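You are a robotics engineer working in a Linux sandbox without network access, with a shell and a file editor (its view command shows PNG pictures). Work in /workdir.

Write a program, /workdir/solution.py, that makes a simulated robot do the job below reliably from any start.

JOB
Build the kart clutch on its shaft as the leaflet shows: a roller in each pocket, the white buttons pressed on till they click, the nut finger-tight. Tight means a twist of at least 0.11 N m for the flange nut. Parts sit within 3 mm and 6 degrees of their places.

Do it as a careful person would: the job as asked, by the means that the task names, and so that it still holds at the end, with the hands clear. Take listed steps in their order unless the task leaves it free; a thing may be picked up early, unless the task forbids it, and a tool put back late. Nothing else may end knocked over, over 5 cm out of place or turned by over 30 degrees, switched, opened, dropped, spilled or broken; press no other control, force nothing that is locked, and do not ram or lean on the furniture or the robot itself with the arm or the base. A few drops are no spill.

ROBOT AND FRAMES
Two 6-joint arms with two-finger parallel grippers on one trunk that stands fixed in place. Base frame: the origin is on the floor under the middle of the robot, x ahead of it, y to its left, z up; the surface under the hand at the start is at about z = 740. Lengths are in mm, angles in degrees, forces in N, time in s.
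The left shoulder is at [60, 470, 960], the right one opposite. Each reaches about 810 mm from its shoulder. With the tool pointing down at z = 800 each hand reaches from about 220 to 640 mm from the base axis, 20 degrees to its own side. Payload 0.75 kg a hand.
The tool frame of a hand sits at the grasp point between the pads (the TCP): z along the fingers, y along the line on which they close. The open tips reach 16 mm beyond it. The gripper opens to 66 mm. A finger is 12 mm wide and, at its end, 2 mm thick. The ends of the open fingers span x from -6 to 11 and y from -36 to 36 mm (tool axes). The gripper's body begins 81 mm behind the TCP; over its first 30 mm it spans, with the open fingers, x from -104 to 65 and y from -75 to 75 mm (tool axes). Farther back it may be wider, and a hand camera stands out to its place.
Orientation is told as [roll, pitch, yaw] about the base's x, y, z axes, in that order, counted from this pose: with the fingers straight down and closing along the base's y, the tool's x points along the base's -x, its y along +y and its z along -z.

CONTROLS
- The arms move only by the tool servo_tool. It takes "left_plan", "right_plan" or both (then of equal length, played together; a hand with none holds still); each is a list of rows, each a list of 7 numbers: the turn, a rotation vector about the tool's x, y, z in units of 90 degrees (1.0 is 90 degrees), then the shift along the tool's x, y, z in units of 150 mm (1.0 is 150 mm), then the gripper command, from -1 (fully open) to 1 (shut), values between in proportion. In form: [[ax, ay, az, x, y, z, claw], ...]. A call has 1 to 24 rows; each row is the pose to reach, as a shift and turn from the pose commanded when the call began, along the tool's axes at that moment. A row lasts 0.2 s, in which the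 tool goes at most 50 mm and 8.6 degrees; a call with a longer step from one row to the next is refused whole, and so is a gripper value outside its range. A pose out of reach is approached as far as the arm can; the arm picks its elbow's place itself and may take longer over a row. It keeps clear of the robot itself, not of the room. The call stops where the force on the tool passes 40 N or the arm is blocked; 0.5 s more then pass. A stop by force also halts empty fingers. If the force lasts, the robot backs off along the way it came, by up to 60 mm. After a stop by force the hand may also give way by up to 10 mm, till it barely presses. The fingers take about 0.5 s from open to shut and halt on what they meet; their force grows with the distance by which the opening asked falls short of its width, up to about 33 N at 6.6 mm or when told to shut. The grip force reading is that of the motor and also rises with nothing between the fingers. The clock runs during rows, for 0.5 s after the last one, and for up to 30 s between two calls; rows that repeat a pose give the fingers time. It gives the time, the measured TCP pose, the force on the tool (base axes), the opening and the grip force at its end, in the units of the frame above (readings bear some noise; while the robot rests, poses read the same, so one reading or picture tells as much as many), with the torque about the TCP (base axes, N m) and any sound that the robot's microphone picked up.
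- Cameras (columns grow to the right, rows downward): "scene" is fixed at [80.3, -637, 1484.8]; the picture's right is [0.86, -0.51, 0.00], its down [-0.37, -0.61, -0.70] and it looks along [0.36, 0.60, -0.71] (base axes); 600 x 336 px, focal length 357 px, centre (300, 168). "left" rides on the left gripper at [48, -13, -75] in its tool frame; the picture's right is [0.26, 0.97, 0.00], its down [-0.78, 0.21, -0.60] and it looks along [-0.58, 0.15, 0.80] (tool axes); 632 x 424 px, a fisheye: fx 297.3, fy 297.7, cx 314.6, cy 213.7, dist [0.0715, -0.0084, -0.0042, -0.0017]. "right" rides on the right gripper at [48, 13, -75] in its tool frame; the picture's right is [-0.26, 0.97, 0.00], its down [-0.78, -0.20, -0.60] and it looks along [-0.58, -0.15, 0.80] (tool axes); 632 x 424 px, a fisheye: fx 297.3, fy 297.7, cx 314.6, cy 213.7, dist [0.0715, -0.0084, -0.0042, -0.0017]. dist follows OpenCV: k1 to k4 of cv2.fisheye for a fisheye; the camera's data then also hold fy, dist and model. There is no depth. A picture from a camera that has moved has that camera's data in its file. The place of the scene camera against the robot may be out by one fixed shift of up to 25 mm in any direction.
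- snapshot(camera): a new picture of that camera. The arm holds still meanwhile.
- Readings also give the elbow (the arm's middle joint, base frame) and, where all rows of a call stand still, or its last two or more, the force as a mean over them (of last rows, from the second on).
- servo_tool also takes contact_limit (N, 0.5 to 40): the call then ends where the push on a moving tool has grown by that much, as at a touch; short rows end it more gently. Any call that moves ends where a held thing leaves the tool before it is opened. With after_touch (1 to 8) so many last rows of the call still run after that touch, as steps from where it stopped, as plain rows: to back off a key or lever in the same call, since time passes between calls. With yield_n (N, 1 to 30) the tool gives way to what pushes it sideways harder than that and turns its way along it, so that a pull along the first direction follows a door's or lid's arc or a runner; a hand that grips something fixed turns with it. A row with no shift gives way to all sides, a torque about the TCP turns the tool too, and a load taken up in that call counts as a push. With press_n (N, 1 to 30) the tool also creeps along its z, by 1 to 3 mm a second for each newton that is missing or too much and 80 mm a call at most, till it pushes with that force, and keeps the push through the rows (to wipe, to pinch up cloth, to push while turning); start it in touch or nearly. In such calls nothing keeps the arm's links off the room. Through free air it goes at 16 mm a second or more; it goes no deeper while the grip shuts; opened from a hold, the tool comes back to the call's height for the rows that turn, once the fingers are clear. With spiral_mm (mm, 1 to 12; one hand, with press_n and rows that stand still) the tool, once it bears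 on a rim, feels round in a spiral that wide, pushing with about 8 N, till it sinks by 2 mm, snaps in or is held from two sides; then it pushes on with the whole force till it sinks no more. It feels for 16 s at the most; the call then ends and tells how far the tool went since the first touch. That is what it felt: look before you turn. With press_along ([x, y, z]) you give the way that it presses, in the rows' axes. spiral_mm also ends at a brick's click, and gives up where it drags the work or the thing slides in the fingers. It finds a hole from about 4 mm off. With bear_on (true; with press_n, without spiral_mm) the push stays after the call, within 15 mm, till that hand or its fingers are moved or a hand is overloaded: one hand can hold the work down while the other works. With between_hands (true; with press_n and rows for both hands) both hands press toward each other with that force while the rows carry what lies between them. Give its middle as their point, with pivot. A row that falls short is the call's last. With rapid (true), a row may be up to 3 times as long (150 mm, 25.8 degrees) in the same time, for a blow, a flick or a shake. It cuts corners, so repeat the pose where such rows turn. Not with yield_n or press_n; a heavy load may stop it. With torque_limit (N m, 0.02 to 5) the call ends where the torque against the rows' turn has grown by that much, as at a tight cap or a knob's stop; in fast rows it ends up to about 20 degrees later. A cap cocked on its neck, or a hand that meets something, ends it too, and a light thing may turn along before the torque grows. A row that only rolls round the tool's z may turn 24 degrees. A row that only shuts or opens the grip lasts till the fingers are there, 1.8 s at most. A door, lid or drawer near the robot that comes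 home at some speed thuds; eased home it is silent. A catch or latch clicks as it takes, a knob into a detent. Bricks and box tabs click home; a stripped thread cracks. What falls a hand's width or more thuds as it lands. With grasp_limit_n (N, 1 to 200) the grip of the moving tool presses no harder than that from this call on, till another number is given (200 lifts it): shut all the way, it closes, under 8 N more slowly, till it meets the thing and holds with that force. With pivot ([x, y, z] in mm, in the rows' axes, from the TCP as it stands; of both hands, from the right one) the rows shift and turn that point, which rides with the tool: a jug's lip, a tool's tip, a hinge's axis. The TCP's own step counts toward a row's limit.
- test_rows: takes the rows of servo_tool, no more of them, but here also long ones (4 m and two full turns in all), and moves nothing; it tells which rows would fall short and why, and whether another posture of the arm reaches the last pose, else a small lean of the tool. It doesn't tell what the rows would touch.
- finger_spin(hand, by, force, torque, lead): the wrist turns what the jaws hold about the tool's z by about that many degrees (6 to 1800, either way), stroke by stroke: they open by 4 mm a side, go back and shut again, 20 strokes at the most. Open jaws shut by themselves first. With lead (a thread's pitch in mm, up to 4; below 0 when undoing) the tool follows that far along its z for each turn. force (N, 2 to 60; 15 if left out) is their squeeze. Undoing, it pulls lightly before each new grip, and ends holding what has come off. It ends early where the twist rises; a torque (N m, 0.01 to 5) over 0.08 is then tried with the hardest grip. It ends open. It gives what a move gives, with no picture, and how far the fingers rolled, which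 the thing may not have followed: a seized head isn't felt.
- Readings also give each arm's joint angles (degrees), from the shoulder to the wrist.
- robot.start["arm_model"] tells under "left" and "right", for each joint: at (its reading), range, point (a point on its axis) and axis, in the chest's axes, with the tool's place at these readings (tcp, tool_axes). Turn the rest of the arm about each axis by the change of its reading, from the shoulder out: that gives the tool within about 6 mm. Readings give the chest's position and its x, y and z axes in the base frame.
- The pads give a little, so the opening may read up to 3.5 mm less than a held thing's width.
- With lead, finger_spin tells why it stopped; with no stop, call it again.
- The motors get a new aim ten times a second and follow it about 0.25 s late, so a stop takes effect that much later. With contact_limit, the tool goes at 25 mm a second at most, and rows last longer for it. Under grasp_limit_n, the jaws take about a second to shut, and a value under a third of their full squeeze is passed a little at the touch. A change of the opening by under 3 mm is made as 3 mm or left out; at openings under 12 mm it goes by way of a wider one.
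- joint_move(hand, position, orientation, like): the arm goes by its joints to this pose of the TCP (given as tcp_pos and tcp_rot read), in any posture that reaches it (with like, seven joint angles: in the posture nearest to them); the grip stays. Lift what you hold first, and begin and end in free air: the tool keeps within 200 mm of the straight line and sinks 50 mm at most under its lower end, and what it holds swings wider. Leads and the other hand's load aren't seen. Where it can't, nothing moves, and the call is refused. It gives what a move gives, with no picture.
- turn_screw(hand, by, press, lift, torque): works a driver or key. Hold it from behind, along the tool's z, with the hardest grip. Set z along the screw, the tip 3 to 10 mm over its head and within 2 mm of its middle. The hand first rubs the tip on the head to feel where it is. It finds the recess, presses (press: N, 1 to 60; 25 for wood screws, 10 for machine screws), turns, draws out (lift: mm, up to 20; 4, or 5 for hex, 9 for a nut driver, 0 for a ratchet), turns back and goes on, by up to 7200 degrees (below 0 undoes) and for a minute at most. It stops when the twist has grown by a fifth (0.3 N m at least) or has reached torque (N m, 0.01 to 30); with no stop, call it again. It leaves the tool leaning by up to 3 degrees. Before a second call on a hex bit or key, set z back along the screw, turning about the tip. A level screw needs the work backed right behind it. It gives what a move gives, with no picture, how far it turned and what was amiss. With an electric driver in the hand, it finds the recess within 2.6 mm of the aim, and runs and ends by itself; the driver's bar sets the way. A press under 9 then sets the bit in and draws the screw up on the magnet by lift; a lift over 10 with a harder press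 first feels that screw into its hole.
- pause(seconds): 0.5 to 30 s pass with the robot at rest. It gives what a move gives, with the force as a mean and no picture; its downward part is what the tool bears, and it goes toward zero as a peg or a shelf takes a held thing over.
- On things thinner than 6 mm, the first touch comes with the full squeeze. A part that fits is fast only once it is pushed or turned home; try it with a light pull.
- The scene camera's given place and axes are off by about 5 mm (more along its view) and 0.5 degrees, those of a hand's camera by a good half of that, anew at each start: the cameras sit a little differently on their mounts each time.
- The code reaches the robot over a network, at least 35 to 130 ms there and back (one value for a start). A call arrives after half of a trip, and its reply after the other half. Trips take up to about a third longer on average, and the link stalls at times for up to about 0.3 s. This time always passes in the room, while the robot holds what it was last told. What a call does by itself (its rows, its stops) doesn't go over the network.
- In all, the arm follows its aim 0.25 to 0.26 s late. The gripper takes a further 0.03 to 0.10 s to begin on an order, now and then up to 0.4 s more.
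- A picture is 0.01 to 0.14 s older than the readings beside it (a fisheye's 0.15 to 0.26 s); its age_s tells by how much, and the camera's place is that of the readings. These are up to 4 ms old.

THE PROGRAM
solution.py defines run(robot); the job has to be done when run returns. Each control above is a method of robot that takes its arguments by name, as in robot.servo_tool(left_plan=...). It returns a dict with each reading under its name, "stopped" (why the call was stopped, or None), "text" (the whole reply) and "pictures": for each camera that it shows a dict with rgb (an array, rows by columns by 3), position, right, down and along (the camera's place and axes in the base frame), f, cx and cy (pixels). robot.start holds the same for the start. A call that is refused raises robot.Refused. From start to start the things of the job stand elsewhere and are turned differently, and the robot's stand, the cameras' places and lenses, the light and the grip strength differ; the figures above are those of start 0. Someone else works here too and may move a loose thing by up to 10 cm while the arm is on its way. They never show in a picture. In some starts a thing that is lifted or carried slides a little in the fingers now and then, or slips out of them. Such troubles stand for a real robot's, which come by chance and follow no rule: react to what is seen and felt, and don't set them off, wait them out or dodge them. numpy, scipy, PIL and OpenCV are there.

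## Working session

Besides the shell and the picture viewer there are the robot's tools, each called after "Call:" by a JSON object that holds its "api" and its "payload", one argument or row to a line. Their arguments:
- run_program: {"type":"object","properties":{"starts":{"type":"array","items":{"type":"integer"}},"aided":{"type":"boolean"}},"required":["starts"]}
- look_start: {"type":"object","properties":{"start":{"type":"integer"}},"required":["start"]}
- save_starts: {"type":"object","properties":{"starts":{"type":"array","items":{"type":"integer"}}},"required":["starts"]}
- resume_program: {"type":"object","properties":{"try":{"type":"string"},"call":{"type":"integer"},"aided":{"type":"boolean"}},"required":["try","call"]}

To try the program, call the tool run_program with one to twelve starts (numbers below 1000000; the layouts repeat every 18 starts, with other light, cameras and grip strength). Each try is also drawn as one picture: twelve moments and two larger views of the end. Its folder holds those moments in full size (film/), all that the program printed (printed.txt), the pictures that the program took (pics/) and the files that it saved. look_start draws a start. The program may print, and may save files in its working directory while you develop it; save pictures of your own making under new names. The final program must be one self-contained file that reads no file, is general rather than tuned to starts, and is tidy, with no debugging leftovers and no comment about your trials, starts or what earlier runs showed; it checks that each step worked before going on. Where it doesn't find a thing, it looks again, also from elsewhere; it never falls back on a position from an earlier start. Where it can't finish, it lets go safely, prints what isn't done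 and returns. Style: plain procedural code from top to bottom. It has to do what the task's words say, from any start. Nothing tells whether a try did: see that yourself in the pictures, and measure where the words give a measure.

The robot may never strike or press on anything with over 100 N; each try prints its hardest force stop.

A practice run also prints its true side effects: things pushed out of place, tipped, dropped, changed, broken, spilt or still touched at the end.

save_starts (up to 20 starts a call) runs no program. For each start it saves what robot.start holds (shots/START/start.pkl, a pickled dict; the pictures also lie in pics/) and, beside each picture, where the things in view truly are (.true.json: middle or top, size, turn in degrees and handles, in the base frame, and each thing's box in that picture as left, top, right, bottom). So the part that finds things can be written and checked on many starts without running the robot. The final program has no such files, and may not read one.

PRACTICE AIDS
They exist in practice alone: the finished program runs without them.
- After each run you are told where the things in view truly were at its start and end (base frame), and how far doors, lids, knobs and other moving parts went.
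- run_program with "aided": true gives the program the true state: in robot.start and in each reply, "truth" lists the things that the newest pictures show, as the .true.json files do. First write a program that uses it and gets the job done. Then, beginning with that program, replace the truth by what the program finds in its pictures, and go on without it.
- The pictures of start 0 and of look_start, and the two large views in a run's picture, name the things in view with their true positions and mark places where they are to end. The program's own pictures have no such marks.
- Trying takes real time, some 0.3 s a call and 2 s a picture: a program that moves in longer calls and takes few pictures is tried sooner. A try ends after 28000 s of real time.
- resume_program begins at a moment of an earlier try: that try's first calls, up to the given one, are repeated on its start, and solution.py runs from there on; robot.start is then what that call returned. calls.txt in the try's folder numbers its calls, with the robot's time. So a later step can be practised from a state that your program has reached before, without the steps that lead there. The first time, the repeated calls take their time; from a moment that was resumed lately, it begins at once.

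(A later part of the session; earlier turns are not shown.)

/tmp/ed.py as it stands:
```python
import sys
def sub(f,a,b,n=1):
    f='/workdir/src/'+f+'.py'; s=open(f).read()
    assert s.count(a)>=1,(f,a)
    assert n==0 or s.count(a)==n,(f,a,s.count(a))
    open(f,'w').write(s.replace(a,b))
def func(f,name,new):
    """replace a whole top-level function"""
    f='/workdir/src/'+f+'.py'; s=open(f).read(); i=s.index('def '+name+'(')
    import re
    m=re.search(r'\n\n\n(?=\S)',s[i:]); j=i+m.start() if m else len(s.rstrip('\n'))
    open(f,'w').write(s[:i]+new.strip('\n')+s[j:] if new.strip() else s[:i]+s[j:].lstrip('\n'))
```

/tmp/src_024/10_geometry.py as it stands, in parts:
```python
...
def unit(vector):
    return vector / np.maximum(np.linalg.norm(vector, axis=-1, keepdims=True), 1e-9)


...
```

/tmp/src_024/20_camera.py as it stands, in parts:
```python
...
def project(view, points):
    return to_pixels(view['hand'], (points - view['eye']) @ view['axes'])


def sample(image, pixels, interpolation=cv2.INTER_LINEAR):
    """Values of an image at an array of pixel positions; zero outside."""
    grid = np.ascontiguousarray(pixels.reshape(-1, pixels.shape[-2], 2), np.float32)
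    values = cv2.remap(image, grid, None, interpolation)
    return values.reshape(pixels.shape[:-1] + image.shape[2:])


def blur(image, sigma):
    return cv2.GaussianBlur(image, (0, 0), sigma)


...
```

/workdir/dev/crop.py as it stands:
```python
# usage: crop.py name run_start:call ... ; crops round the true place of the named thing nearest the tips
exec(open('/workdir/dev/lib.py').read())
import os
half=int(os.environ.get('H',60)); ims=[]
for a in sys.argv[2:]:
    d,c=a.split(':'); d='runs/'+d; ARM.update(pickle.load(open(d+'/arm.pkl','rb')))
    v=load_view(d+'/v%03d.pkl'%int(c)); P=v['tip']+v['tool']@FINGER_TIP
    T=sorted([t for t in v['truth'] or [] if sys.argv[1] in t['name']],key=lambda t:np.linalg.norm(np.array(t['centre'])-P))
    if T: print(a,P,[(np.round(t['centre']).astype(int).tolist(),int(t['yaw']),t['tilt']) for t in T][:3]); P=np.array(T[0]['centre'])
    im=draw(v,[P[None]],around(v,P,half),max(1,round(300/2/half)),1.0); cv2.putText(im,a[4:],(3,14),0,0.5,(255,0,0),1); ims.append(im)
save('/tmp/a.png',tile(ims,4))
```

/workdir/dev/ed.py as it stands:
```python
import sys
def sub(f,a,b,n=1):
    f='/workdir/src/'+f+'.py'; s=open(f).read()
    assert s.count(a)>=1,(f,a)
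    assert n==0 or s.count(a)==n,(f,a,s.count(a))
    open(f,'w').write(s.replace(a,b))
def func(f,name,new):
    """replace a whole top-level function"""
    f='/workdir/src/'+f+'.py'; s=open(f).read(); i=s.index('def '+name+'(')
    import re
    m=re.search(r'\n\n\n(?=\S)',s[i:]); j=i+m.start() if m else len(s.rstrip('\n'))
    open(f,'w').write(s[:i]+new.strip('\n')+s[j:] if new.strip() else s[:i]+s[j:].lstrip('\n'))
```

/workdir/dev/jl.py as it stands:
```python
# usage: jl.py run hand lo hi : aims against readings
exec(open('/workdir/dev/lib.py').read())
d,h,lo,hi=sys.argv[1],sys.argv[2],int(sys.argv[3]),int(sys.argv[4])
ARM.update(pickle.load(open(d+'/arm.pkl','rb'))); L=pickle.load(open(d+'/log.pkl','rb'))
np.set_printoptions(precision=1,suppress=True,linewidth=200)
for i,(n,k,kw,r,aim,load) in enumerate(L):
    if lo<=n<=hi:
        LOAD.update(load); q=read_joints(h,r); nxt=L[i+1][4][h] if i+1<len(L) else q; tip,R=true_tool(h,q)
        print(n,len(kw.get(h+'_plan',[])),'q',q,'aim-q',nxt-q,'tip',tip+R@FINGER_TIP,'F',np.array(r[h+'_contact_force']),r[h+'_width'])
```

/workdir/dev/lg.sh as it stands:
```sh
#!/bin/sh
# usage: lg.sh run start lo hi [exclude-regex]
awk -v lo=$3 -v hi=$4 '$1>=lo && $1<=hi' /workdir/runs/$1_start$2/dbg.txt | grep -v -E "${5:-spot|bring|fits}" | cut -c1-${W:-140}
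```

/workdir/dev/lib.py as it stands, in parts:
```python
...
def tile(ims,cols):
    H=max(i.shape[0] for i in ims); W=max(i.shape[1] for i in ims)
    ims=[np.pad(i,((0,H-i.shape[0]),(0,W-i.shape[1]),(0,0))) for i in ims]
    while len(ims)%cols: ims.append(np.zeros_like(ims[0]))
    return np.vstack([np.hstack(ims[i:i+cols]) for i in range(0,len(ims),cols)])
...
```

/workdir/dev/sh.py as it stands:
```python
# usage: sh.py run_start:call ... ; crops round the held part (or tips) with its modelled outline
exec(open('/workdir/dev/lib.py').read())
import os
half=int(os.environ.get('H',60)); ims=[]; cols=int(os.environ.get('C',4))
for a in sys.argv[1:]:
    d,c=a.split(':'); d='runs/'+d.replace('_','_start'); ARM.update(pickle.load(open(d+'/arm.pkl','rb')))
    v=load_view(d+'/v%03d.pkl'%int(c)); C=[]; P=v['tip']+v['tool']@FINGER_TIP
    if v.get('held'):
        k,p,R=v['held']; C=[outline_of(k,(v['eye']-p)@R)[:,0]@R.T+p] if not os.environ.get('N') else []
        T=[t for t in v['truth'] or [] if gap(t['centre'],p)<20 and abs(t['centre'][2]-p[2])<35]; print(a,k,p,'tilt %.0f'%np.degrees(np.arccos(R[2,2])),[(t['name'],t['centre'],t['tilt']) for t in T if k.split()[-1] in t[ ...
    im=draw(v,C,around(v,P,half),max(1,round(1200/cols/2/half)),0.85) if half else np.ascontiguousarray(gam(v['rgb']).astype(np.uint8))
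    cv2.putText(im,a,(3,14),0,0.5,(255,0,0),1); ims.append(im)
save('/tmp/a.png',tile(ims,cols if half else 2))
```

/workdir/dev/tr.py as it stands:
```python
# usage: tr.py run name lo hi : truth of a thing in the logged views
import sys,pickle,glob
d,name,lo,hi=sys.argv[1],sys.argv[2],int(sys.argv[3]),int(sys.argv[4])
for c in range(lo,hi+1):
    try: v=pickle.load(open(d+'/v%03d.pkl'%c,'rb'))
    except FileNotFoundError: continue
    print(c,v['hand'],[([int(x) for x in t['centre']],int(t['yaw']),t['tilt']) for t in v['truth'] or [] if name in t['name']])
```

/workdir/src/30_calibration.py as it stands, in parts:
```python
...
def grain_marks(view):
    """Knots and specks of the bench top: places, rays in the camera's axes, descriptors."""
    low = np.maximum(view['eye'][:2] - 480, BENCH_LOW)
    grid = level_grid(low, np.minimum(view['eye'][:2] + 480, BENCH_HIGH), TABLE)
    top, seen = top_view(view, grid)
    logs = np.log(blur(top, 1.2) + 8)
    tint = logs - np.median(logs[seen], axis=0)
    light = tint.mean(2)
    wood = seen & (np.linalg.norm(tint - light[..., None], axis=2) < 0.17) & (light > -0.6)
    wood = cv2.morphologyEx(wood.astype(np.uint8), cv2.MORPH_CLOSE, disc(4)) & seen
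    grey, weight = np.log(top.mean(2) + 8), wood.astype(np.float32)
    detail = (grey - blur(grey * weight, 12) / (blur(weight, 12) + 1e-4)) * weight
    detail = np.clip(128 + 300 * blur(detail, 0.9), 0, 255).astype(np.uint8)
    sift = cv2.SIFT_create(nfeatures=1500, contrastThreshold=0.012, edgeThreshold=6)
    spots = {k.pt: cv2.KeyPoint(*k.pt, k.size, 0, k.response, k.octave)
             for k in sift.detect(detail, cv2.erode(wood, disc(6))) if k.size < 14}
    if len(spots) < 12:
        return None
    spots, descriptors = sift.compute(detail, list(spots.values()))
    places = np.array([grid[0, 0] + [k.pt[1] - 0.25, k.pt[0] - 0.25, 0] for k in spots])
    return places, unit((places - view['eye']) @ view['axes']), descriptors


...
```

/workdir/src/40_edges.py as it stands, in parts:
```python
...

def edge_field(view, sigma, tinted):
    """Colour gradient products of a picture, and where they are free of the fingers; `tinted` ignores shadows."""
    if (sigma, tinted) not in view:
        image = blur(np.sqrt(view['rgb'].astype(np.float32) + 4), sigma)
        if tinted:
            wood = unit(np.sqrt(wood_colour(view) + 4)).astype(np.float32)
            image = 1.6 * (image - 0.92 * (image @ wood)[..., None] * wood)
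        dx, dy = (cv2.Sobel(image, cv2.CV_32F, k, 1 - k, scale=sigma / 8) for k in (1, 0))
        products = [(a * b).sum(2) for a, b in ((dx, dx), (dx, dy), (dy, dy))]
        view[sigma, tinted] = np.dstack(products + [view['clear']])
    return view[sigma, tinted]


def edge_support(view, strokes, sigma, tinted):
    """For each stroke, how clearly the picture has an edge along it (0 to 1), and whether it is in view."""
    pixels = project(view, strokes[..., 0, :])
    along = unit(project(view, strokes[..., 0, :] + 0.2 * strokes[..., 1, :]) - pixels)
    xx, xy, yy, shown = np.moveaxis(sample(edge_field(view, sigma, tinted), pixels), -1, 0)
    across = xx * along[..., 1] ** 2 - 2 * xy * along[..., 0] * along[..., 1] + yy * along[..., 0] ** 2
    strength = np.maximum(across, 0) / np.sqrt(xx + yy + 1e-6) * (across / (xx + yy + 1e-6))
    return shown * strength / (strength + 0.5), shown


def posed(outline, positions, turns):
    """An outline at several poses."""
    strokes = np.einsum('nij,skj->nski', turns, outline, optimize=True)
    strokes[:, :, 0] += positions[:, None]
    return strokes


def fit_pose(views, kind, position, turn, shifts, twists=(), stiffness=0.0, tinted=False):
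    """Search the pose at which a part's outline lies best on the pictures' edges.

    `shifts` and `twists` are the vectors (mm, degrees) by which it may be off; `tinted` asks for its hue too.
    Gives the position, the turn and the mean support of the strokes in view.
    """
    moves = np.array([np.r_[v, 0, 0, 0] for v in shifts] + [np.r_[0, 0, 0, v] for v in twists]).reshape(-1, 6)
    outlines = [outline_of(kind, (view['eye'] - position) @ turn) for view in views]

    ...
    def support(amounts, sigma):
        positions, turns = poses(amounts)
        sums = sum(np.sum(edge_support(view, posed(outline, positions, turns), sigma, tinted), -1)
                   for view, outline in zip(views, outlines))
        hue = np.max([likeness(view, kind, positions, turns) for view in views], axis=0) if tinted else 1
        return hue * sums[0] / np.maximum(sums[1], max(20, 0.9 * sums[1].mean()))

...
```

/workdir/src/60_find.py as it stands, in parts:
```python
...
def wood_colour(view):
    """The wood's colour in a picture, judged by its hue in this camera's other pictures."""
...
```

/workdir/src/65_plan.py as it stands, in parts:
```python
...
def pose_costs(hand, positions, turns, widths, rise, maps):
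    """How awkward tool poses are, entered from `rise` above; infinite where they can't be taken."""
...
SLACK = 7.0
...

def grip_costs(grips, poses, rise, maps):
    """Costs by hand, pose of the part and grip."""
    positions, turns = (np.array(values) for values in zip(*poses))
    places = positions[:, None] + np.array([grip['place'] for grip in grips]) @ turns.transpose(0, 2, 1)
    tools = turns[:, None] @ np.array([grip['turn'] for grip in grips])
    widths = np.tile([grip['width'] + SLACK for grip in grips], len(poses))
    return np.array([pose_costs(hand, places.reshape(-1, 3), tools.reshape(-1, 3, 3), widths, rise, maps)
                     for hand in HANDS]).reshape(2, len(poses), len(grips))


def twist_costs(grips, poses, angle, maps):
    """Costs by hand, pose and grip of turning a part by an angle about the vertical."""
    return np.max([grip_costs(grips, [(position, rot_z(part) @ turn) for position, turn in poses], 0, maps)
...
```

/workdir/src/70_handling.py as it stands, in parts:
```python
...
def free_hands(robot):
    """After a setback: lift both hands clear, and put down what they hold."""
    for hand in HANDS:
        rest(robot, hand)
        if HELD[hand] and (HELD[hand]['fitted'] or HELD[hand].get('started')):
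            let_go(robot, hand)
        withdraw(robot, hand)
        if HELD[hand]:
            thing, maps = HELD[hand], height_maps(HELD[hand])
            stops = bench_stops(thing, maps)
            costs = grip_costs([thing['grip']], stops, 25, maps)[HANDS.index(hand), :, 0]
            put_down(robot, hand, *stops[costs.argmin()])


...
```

```bash
cd /workdir && python3 - <<'E'
exec(open('/workdir/dev/ed.py').read())
func('40_edges','edge_field','''
def edge_field(view, points, sigma, tinted):
    """Colour gradient products of a picture round some points, and that patch's corner; `tinted` ignores shadows."""
    pixels, size = project(view, points).reshape(-1, 2), np.array(view['clear'].shape[::-1])
    low = np.clip(pixels.min(0) - 20, 0, size - 20).astype(int)
    high = np.clip(pixels.max(0) + 20, low + 20, size).astype(int)
    patch = np.s_[low[1]:high[1], low[0]:high[0]]
    image = blur(np.sqrt(view['rgb'][patch].astype(np.float32) + 4), sigma)
    if tinted:
        wood = unit(np.sqrt(wood_colour(view) + 4)).astype(np.float32)
        image = 1.6 * (image - 0.92 * (image @ wood)[..., None] * wood)
    dx, dy = (cv2.Sobel(image, cv2.CV_32F, k, 1 - k, scale=sigma / 8) for k in (1, 0))
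    return np.dstack([(a * b).sum(2) for a, b in ((dx, dx), (dx, dy), (dy, dy))] + [view['clear'][patch]]), low
''')
func('40_edges','edge_support','''
def edge_support(view, outline, positions, turns, sigma, tinted):
    """For each pose, how clearly the picture has edges along an outline, and how many strokes are in view."""
    field, corner = edge_field(view, posed(outline[::7], positions[:200], turns[:200])[:, :, 0], sigma, tinted)
    sums = []
    for batch in np.array_split(np.arange(len(positions)), 1 + len(positions) * len(outline) // 40000):
        strokes = posed(outline, positions[batch], turns[batch])
        pixels = project(view, strokes[:, :, 0])
        along = unit(project(view, strokes[:, :, 0] + 0.2 * strokes[:, :, 1]) - pixels)
        xx, xy, yy, shown = np.moveaxis(sample(field, pixels - corner), -1, 0)
        across = xx * along[..., 1] ** 2 - 2 * xy * along[..., 0] * along[..., 1] + yy * along[..., 0] ** 2
        strength = np.maximum(across, 0) / np.sqrt(xx + yy + 1e-6) * (across / (xx + yy + 1e-6))
        sums.append(np.sum([shown * strength / (strength + 0.5), shown], -1))
    return np.hstack(sums)
''')
sub('40_edges',"""        sums = sum(np.sum(edge_support(view, posed(outline, positions, turns), sigma, tinted), -1)
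                   for view, outline in zip(views, outlines))""","""        sums = sum(edge_support(view, outline, positions, turns, sigma, tinted)
                   for view, outline in zip(views, outlines))""")
s=open('/workdir/src/40_edges.py').read(); i=s.index('def posed'); j=s.index('def fit_pose'); blk=s[i:j]
s=s[:i]+s[j:]; s=s.replace('def edge_field',blk+'def edge_field'); open('/workdir/src/40_edges.py','w').write(s)
func('65_plan','grip_costs','''
def grip_costs(grips, poses, rise, maps):
    """Costs by hand, pose of the part and grip."""
    positions, turns = (np.array(values) for values in zip(*poses))
    places = positions[:, None] + np.array([grip['place'] for grip in grips]) @ turns.transpose(0, 2, 1)
    tools = turns[:, None] @ np.array([grip['turn'] for grip in grips])
    widths = np.tile([grip['width'] + SLACK for grip in grips], len(poses))
    batches = np.array_split(np.arange(len(widths)), 1 + len(widths) // 1500)
    costs = [pose_costs(hand, places.reshape(-1, 3)[batch], tools.reshape(-1, 3, 3)[batch], widths[batch], rise, maps)
             for hand in HANDS for batch in batches]
    return np.hstack(costs).reshape(2, len(poses), len(grips))
''')
sub('30_calibration',"""    spots = {k.pt: cv2.KeyPoint""","""    spots = {k.pt: cv2.KeyPoint""")
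E
python3 dev/tmem.py | tr '\n' '|'; python3 dev/tsight.py 024 roller nut | tail -3
```

```text
start 81 MB 20934 pages 0s|loaded 110 MB 25533 pages 1s|calibration: 3774 marks, misfit 0.30 mm|cal 300 MB 60342 pages 15s|bench 300 MB 61404 pages 17s|parts 300 MB 62176 pages 41s|direct fixed sheave 300 MB 62192 pages 41s|detour fixed sheave 300 MB 62226 pages 41s|direct roller 300 MB 62226 pages 42s|detour roller 300 MB 62254 pages 42s|direct button 300 MB 62254 pages 42s|detour button 300 MB 62396 pages 42s|direct nut 300 MB 62396 pages 43s|detour nut 300 MB 62397 pages 43s|_start6 332 roller old [ 0.4 -2.7  0. ] 92.75 0.58 1.00 new ok [-3. -2.  0.] 3 0.62
_start6 624 nut old [-2.9 -3.9  0. ] 16.51 0.07 0.00 new LOST [0. 0. 0.] 0 0.07
101 [0.0, 0.45, 0.52, 0.53, 0.53, 0.53, 0.53, 0.54, 0.54, 0.54, 0.54, 0.55, 0.55, 0.55]
```

```bash
cd /workdir && for s in 21 40 33 35; do grep -H -E 'SETBACK|!!.*stopped|out of reach' runs/025_start$s/dbg.txt | cut -c9-190; done; dev/lg.sh 025 40 125 175 'spot|bring|fits' | head -30
```

```text
_start21/dbg.txt:373 SETBACK the roller does not go into its pocket
_start21/dbg.txt:380   !! servo_tool stopped in row 6 (right hand): the force on the tool passed its limit at 40 N (the readings are from after the stop); the commanded pose is now t
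_start40/dbg.txt:186 SETBACK the idler is not on the shaft
_start33/dbg.txt:187 SETBACK the idler is not where it was
_start33/dbg.txt:497 SETBACK the button stands beside its pin
_start33/dbg.txt:562   !! servo_tool stopped in row 6 (right hand): the force on the tool passed its limit at 40 N (the readings are from after the stop); the commanded pose is now t
_start33/dbg.txt:563 SETBACK the button does not click
_start33/dbg.txt:911   !! servo_tool stopped in row 5 (right hand): the torque grew by the amount asked; the commanded pose is now the measured one stops so far: 1, the hardest at 40
_start33/dbg.txt:921   !! servo_tool stopped in row 6 (right hand): the torque grew by the amount asked; the commanded pose is now the measured one stops so far: 1, the hardest at 40
_start33/dbg.txt:922   !! servo_tool stopped in row 3 (right hand): the torque grew by the amount asked; the commanded pose is now the measured one stops so far: 1, the hardest at 40
_start33/dbg.txt:923   !! servo_tool stopped in row 3 (right hand): the torque grew by the amount asked; the commanded pose is now the measured one stops so far: 1, the hardest at 40
_start35/dbg.txt:377 SETBACK the roller does not go into its pocket
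_start35/dbg.txt:383   !! servo_tool stopped in row 12 (right hand): the force on the tool passed its limit at 40 N (the readings are from after the stop); the commanded pose is now 
_start35/dbg.txt:383 SETBACK the right arm was held up on its way
_start35/dbg.txt:389   !! servo_tool stopped in row 9 (right hand): the force on the tool passed its limit at 42 N (the readings are from after the stop); the commanded pose is now t
_start35/dbg.txt:389 SETBACK the right arm was held up on its way
_start35/dbg.txt:395   !! servo_tool stopped in row 9 (right hand): the force on the tool passed its limit at 40 N (the readings are from after the stop); the commanded pose is now t
_start35/dbg.txt:395 SETBACK the right arm was held up on its way
_start35/dbg.txt:401   !! servo_tool stopped in row 10 (right hand): the force on the tool passed its limit at 40 N (the readings are from after the stop); the commanded pose is now 
_start35/dbg.txt:401 SETBACK the right arm was held up on its way
_start35/dbg.txt:407   !! servo_tool stopped in row 9 (right hand): the force on the tool passed its limit at 40 N (the readings are from after the stop); the commanded pose is now t
_start35/dbg.txt:407 SETBACK the right arm was held up on its way
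_start35/dbg.txt:414   !! servo_tool stopped in row 2 (right hand): the force on the tool passed its limit at 43 N (the readings are from after the stop); the commanded pose is now t
_start35/dbg.txt:415   !! servo_tool stopped in row 4 (right hand): the force on the tool passed its limit at 43 N (the readings are from after the stop); the commanded pose is now t
_start35/dbg.txt:416   !! servo_tool stopped in row 3 (right hand): the force on the tool passed its limit at 43 N (the readings are from after the stop); the commanded pose is now t
_start35/dbg.txt:536 SETBACK the grip on the button missed
_start35/dbg.txt:548 SETBACK the button is not where it was
_start35/dbg.txt:615 SETBACK the button stands beside its pin
_start35/dbg.txt:885   !! servo_tool stopped in row 3 (right hand): the torque grew by the amount asked; the commanded pose is now the measured one stops so far: 8, the hardest at 43
_start35/dbg.txt:886   !! servo_tool stopped in row 3 (right hand): the torque grew by the amount asked; the commanded pose is now the measured one stops so far: 8, the hardest at 43
_start35/dbg.txt:887   !! servo_tool stopped in row 3 (right hand): the torque grew by the amount asked; the commanded pose is now the measured one stops so far: 8, the hardest at 43
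126 on shaft fixed sheave [0.5 0.2 2.1] 0.54 [73. 72. 52. 31. 26. 22. 22. 20. 22. 19. 26. 26.]
126 ## done fixed sheave cpu 3 t 283.00
126 == idler left 0.92 True -105/28 -59/28
131 sight idler [0.2 1.  0. ] 0.00 0.64 1.00
134 down [-1.3  0.9  0.2] [-4.3  2.6  1.6]
135 gripped [-1.6  1.1  0.1] 32.50
137 in hand [-0.   0.1  0. ] 0.58
141 regrip 0 [ 0.   0.1 -0.1] [-0.2  0.2  0.2] -0.31 [56. 56. 57.]
146 sink 80.47 8.47 [ -1.7   1.6 -76.3] [-1.   1.6  0.6]
147 sink 76.33 5.50 [ -1.    1.5 -72.6] [-2.3  3.1  0.3]
148 sink 72.59 5.50 [ -1.1   0.8 -67.1] [ 1.4 -1.9  0.9]
149 sink 67.09 9.09 [ -0.5   0.4 -55.2] [-3.6  4.8  0.1]
150 sink 55.19 11.19 [ -1.7   1.7 -47.8] [ 0.7 -0.5  0.8]
151 sink 47.85 5.50 [ -2.2   1.7 -46.6] [-0.8  1.7  3.9]
155 felt [ -2.2   2.2 -46.2] [-3.7  5.5  6.5]
156 sink 46.23 5.50 [ -2.1   2.  -46.3] [-4.1  6.   3.3]
161 felt [ -2.4   2.4 -46.2] [-3.3  5.3  7.1]
162 sink 46.16 5.50 [ -2.1   2.5 -46.6] [ 5.7 -6.6  1.7]
163 sink 46.57 5.50 [ -2.3   2.7 -46.5] [-4.6  6.   3.7]
169 felt [ -3.1   2.9 -46.1] [-4.3  6.5  7.2]
170 sink 46.12 5.50 [ -2.    2.3 -46.3] [-4.   5.7  2.8]
171 sink 46.27 5.50 [ -2.4   2.5 -46.3] [-3.2  4.4  2.6]
172 sink 46.26 5.50 [ -2.4   2.4 -46.2] [0.1 0.2 3.9]
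```

```bash
cd /workdir && dev/lg.sh 025 40 173 187 'spot|bring|fits'; dev/lg.sh 025 40 142 146 xx; python3 dev/tr.py runs/025_start40 idler 141 200; python3 dev/crop.py idler 025_start40:141 025_start40:186; cp /tmp/a.png /tmp/b.png;  dev/lg.sh 025 21 345 384 'spot|fits|pocket [0-9]' | cut -c1-110; python3 dev/tr.py runs/025_start21 'roller w' 345 384 | cut -c1-250
```

```text
178 felt [ -2.8   3.  -45.9] [-2.6  4.2  5.4]
179 sink 45.90 5.50 [ -2.4   2.3 -46. ] [-4.3  5.6  2.5]
180 sink 46.03 5.50 [ -2.7   2.4 -46. ] [-3.7  5.4  3.4]
186 on shaft idler [ 0.1 -0.8 43.5] 0.30 [19. 21. 17. 31. 38. 41. 39. 22. 14. 14.]
186 SETBACK the idler is not on the shaft
145 bring 4 [-0.3 -0.5 -0.5]
146 sink 80.47 8.47 [ -1.7   1.6 -76.3] [-1.   1.6  0.6]
141 left [([444, -61, 878], -167, 1)]
186 left [([445, -62, 839], -166, 20)]
195 right [([445, -62, 839], -166, 20)]
198 right [([445, -62, 839], -166, 20)]
025_start40:141 [449.   -60.48 877.41] [([444, -61, 878], -167, 1)]
025_start40:186 [422.64 -36.14 863.  ] [([445, -62, 839], -166, 20)]
346 regrip 0 [ 2.6  0.1 -2.4] [-1.3  0.6 -4.3] 4.54 [37. 38. 49.]
346 sheave [-1.2  1.2  0. ] -0.11 0.44
348 bring 2 [ 0.1 -0.6 -0.5]
349 sink 12.53 7.53 [ -2.   -0.2 -10.8] [-2.9 -3.5  4.4]
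350 sink 10.76 5.76 [ -2.3  -0.5 -10.8] [-3.  -3.   4.7]
353 felt [ -3.8  -0.2 -10.7] [ 2.9  2.  -0.8]
354 sink 10.66 5.66 [-3.6  0.2 -9.9] [-2.1 -3.   3.2]
355 sink 9.91 5.50 [-3.4  0.4 -9.8] [-1.1 -2.1  3.9]
359 felt [-4.4  1.3 -9.9] [ 0.3 -0.1 -0.7]
360 sink 9.89 5.50 [-3.9  1.5 -9.4] [-1.2 -2.1  5.7]
365 felt [-6.1  0.9 -9.5] [5.  3.6 0.9]
366 sink 9.52 5.50 [-5.3  1.4 -9.2] [ 0.7 -0.9  4.9]
372 felt [-6.4  0.1 -9.1] [3.5 2.7 0.9]
373 sink 9.10 5.50 [-5.9  1.1 -9. ] [ 0.  -1.8  5.9]
373 SETBACK the roller does not go into its pocket
380   !! servo_tool stopped in row 6 (right hand): the force on the tool passed its limit at 40 N (the reading
381   !! servo_tool None stops so far: 1, the hardest at 40 N
382   !! servo_tool None stops so far: 1, the hardest at 40 N
382 put down [-2.7 -1.  -7. ]
383   !! servo_tool None stops so far: 1, the hardest at 40 N
384   !! servo_tool None stops so far: 1, the hardest at 40 N
346 right [([462, -100, 827], -15, 90), ([368, -268, 757], -5, 90), ([365, -310, 757], -5, 90), ([525, -118, 834], -14, 90), ([503, -143, 827], 106, 90), ([469, -135, 827], 45, 90)]
```

View /tmp/b.png

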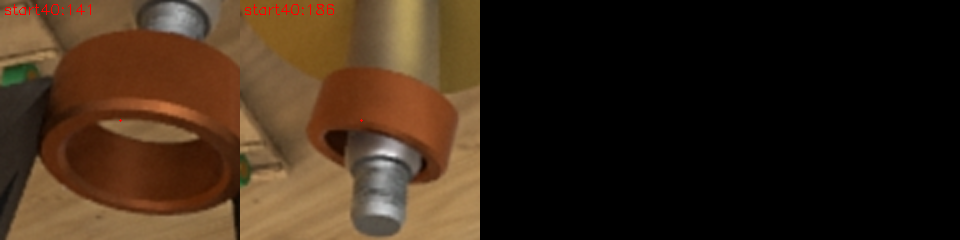

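```bash
cd /workdir && dev/lg.sh 025 21 310 347 'spot|fits' | cut -c1-110; dev/lg.sh 025 35 340 420 'spot|fits|pocket [0-9]|stops so far: [0-9], the h' | cut -c1-130; ls runs/025_start21/v3[2-9]* runs/025_start35/v3[4-9]* | xargs -n1 basename | tr '\n' ' '
```

```text
310 gripped [-1.3  0.1  0.6] 11.90
312 in hand [ 1.3 -0.2  0. ] 0.42
316 regrip 0 [-1.3 -0.2  2.4] [-1.3 -0.1  2.6] 2.46 [55. 59. 59.]
316 sheave [0.6 0.5 0. ] -0.09 0.61
319 bring 3 [-0.6 -0.1 -0.5]
320 sink 12.54 7.54 [ 1.4  0.2 -1.8] [-5.2 -3.4  0. ]
321 sink 1.75 5.50 [ 0.1 -0.4  0.9] [-2.3 -1.2  0.9]
327 sheave [ 0.4 -0.2  0. ] -0.09 0.60
327 pocket 60 [-0.  -0.4 -1. ] 1.00
327 pocket 120 [-0.  -1.4 -0.5] 1.00
327 pocket 180 [-0.   0.9 -0.8] 1.00
327 ## done roller cpu 2 t 877.80
327 == roller right 0.52 True -1/0 -14/19
331 sight roller [-0.1  0.6  0. ] 3.97 0.59 1.00
333 bring 1 [ 0.6 -0.6  0.4]
334 down [ 0.8  0.2 -0. ] [0.1 0.3 1.6]
335 gripped [0.5 0.1 0.6] 11.90
337 in hand [ 1.2 -0.1  0. ] 0.39
340 regrip 1 [-5.9 -0.1 -6.2] [-6.5 -0.2 -5.6] 0.20 [25. 36. 36.]
343 regrip 1 [-2.3  0.2 -2.2] [-3.6  0.2 -0.7] -0.79 [22. 39. 40.]
346 regrip 0 [ 2.6  0.1 -2.4] [-1.3  0.6 -4.3] 4.54 [37. 38. 49.]
346 sheave [-1.2  1.2  0. ] -0.11 0.44
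340 regrip 0 [-1.6  0.1 -0.5] [-6.5  0.3 -0.8] 4.08 [44. 49. 56.]
340 sheave [-0.1  0.9  0. ] 0.25 0.34
347 bring 6 [-3.1  1.5 -7.8]
348 sink 19.76 13.00 [ -3.3   1.5 -19.6] [-11.1 -16.2  28.7]
352 felt [ -3.7   2.1 -19.6] [-2.1 -5.7 11.6]
353 sink 19.58 13.00 [ -4.3   2.  -19.1] [-12.2 -19.4  27.1]
359 felt [ -6.2   3.1 -18.3] [-1.8 -6.6  9.3]
360 sink 18.35 13.00 [ -6.6   2.6 -18.2] [ -7.  -15.2  26.1]
367 felt [-10.6   4.5 -16.9] [2.7 0.4 9.6]
368 sink 16.85 11.85 [-10.6   4.3 -16.2] [-0.3 -4.4 25.7]
376 felt [-13.1   4.9 -16.8] [-2.1 -6.8 11.8]
377 sink 16.79 11.79 [-12.6   4.7 -16.3] [ 1.2 -4.3 24.3]
377 SETBACK the roller does not go into its pocket
383 SETBACK the right arm was held up on its way
389 SETBACK the right arm was held up on its way
395 SETBACK the right arm was held up on its way
401 SETBACK the right arm was held up on its way
407 SETBACK the right arm was held up on its way
416 put down [ 9.7 -1.9 -6.8]
v327.pkl v331.pkl v337.pkl v340.pkl v343.pkl v346.pkl v389.pkl v392.pkl v395.pkl v399.pkl v340.pkl 
```

```bash
cd /workdir && H=70 python3 dev/sh.py 025_21:337 025_21:340 025_21:343 025_21:346 025_35:340; cp /tmp/a.png /tmp/b.png; H=0 python3 dev/sh.py 025_21:340 025_35:340 >/dev/null; python3 -c "
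import cv2,numpy as np
a=cv2.imread('/tmp/a.png');b=cv2.imread('/tmp/b.png');b=np.pad(b,((0,0),(0,a.shape[1]-b.shape[1]),(0,0)))
cv2.imwrite('/tmp/a.png',np.vstack([b,a]))"; dev/lg.sh 025 35 322 339 'spot|fits|pocket [0-9]' | cut -c1-130; python3 dev/jl.py runs/025_start35 right 338 349; python3 dev/jl.py runs/025_start35 right 377 384
```

```text
025_21:340 roller [ 534.41 -116.94  844.13] tilt 90 [('roller weight', [526.0, -121.0, 844.0], 90)]
025_21:343 roller [ 533.94 -117.16  842.92] tilt 90 [('roller weight', [522.0, -121.0, 835.0], 90)]
025_21:346 roller [ 537.74 -114.7   844.72] tilt 90 [('roller weight', [525.0, -118.0, 834.0], 90)]
025_35:340 roller [477.73 -26.67 848.67] tilt 90 [('roller weight', [473.0, -23.0, 832.0], 91)]
325 sight roller [-0.7  0.   0. ] 5.87 0.59 1.00
326 bring 0 [-0.7 -0.3 -1. ]
327 down [-0.5 -0.1 -0.3] [0.9 0.5 1.6]
328 gripped [-0.6 -0.   0.1] 11.90
330 in hand [0.9 0.1 0. ] 0.46
334 regrip 1 [-6.8 -0.6 -7. ] [-7.  -0.6 -7. ] 5.02 [ 6. 32. 34.]
337 regrip 1 [-7.   0.7 -3.4] [-4.7  0.2 -0.9] -5.49 [29. 42. 38.]
338 9 q [ 58.9  58.9  43.7 -37.9  77.5  98.8] aim-q [ 0.3 -0.9  0.4 -0.4 -0.7  0.5] tip [474.6 -25.3 830.5] F [-1.  -1.5  2. ] 11.9
339 2 q [ 58.9  58.8  43.9 -38.2  77.3  98.9] aim-q [-0.  -1.5 -0.6 -0.1 -0.3  0.1] tip [475.1 -25.4 830.4] F [-0.8  0.   1.6] 11.9
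341 9 q [ 59.1  58.6  44.6 -39.1  76.8  99.5] aim-q [ 0.4 -0.2 -0.3  0.3 -0.5  0.7] tip [475.8 -25.3 830.5] F [0.7 1.3 8. ] 11.9
342 9 q [ 59.3  58.6  45.1 -39.9  76.5 100.5] aim-q [ 0.5 -0.   0.   0.6 -0.8  0.6] tip [476.1 -25.3 830.5] F [ 0.2  1.3 11.2] 11.9
343 9 q [ 59.4  58.5  45.4 -40.5  76.3 101.3] aim-q [ 0.7  0.2  0.4  0.7 -1.1  0.9] tip [476.3 -25.3 830.5] F [-0.5 -0.3 12.1] 11.9
344 9 q [ 59.5  58.3  46.1 -41.2  75.9 102.4] aim-q [ 0.8  0.6  0.3  1.1 -1.1  0.7] tip [476.5 -25.3 830.7] F [-3.7 -6.5 15.1] 11.9
345 9 q [ 59.6  58.   46.9 -41.9  75.4 103.7] aim-q [ 0.9  1.1  0.   1.3 -1.   0.4] tip [476.7 -25.5 830.7] F [-1.2 -0.5 17.7] 11.9
346 9 q [ 59.6  58.1  46.9 -41.9  75.4 103.8] aim-q [ 1.2  1.3  0.6  1.  -1.5  1.4] tip [476.8 -25.5 830.8] F [-2.9 -5.4 18.5] 11.9
347 9 q [ 59.7  58.1  47.1 -42.4  75.3 104.7] aim-q [ 1.3  1.6  0.6  1.4 -1.7  0.9] tip [477.  -25.7 830.9] F [-3.1 -5.8 22.3] 11.9
348 12 q [ 59.7  58.3  46.7 -42.4  75.6 104.9] aim-q [ 0.8  2.1  0.6  2.3 -2.6  0.9] tip [477.2 -25.6 830.7] F [-12.1 -15.7  29.2] 11.9
349 24 q [ 59.6  57.7  47.5 -42.   75.  107.7] aim-q [ 0.9 -0.  -0.6  1.2 -1.6  0.8] tip [477.1 -26.1 830.9] F [-3.6 -9.4 13.9] 11.9
377 15 q [ 59.1  58.7  47.2 -44.1  74.  106.5] aim-q [ 2.2  2.   0.8  2.6 -1.2  0.6] tip [487.1 -28.7 827.4] F [ 1.1 -4.1 24.7] 11.9
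378 0 q [ 59.1  58.7  47.3 -44.1  74.  106.5] aim-q [ 2.2  2.   0.8  2.6 -1.1  0.6] tip [486.9 -28.7 827.4] F [ 1.2 -3.8 24.9] 11.9
379 0 q [ 59.1  58.7  47.3 -44.1  74.  106.6] aim-q [ 2.2  2.   0.7  2.6 -1.1  0.5] tip [487.  -28.7 827.3] F [ 0.9 -5.1 25.5] 11.9
380 2 q [ 59.   58.5  47.7 -44.1  73.6 106.6] aim-q [ 0.8  0.6 -0.2  1.1 -1.   0.6] tip [487.1 -28.5 827.4] F [-1.2 -3.4 15.7] 11.9
381 13 q [ 59.1  56.8  45.6 -41.9  76.8 102.5] aim-q [ 0.3 -2.6 -0.3 -0.1 -0.5 -0.1] tip [482.9 -27.6 850.9] F [-0.4 -0.8 -3.2] 11.9
382 15 q [ 39.4  22.7 112.1  -9.8  45.1 116.3] aim-q [-0.3 -1.5 -0.2  0.1  0.2  0.3] tip [ 376.3 -242.4  789.3] F [ 3.3  3.3 -2.1] 11.9
383 14 q [ 30.1  13.  144.5   4.8  23.7 123.9] aim-q [0. 0. 0. 0. 0. 0.] tip [ 260.9 -344.1  746.4] F [-0.7 -1.   6. ] 11.9
384 0 q [ 30.   13.  144.5   4.9  23.7 123.7] aim-q [ 0.   0.  -0.  -0.1  0.   0.2] tip [ 260.9 -344.   746.4] F [-0.8  1.3  3.3] 11.9
```

View /tmp/a.png

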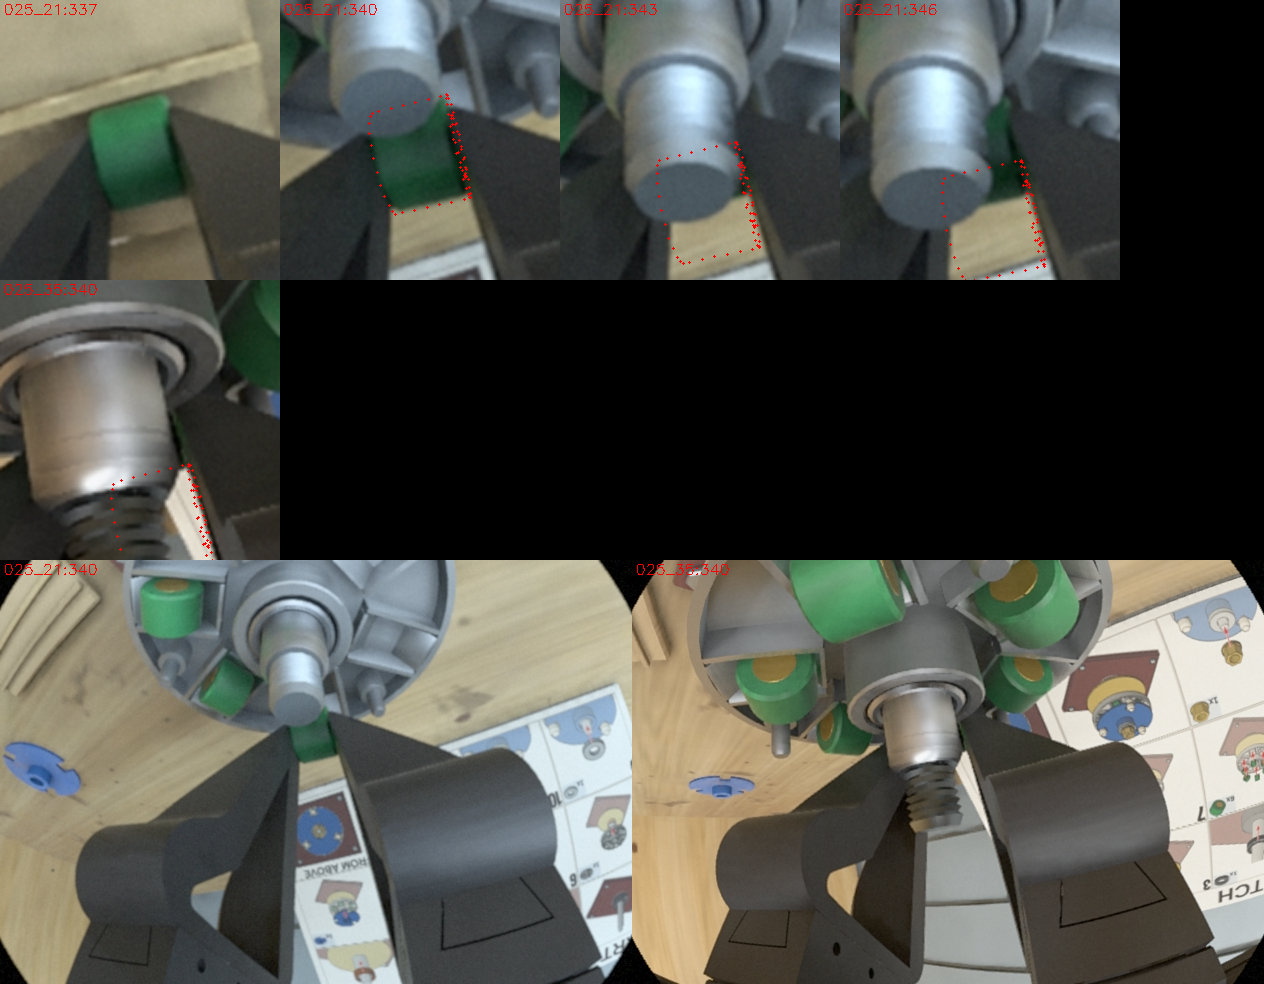

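```bash
cd /workdir; wc -l src/*.py; ls runs | tail -30; free -m
```

```text
  142 src/10_geometry.py
  106 src/20_camera.py
   39 src/25_hand.py
   94 src/30_calibration.py
  135 src/40_edges.py
  166 src/50_motion.py
   46 src/55_survey.py
  218 src/60_find.py
  224 src/65_plan.py
  352 src/70_handling.py
  100 src/80_rings.py
  161 src/85_pockets.py
   97 src/90_run.py
 1880 total
022_start13
022_start5
023_start0
023_start13
023_start3
023_start5
024_start10
024_start12
024_start14
024_start15
024_start16
024_start17
024_start19
024_start4
024_start6
024_start7
024_start8
024_start9
025_start18
025_start20
025_start21
025_start23
025_start25
025_start27
025_start30
025_start31
025_start33
025_start35
025_start37
025_start40
               total        used        free      shared  buff/cache   available
Mem:            3984         353        2851          13        1010        3630
Swap:              0           0           0
```

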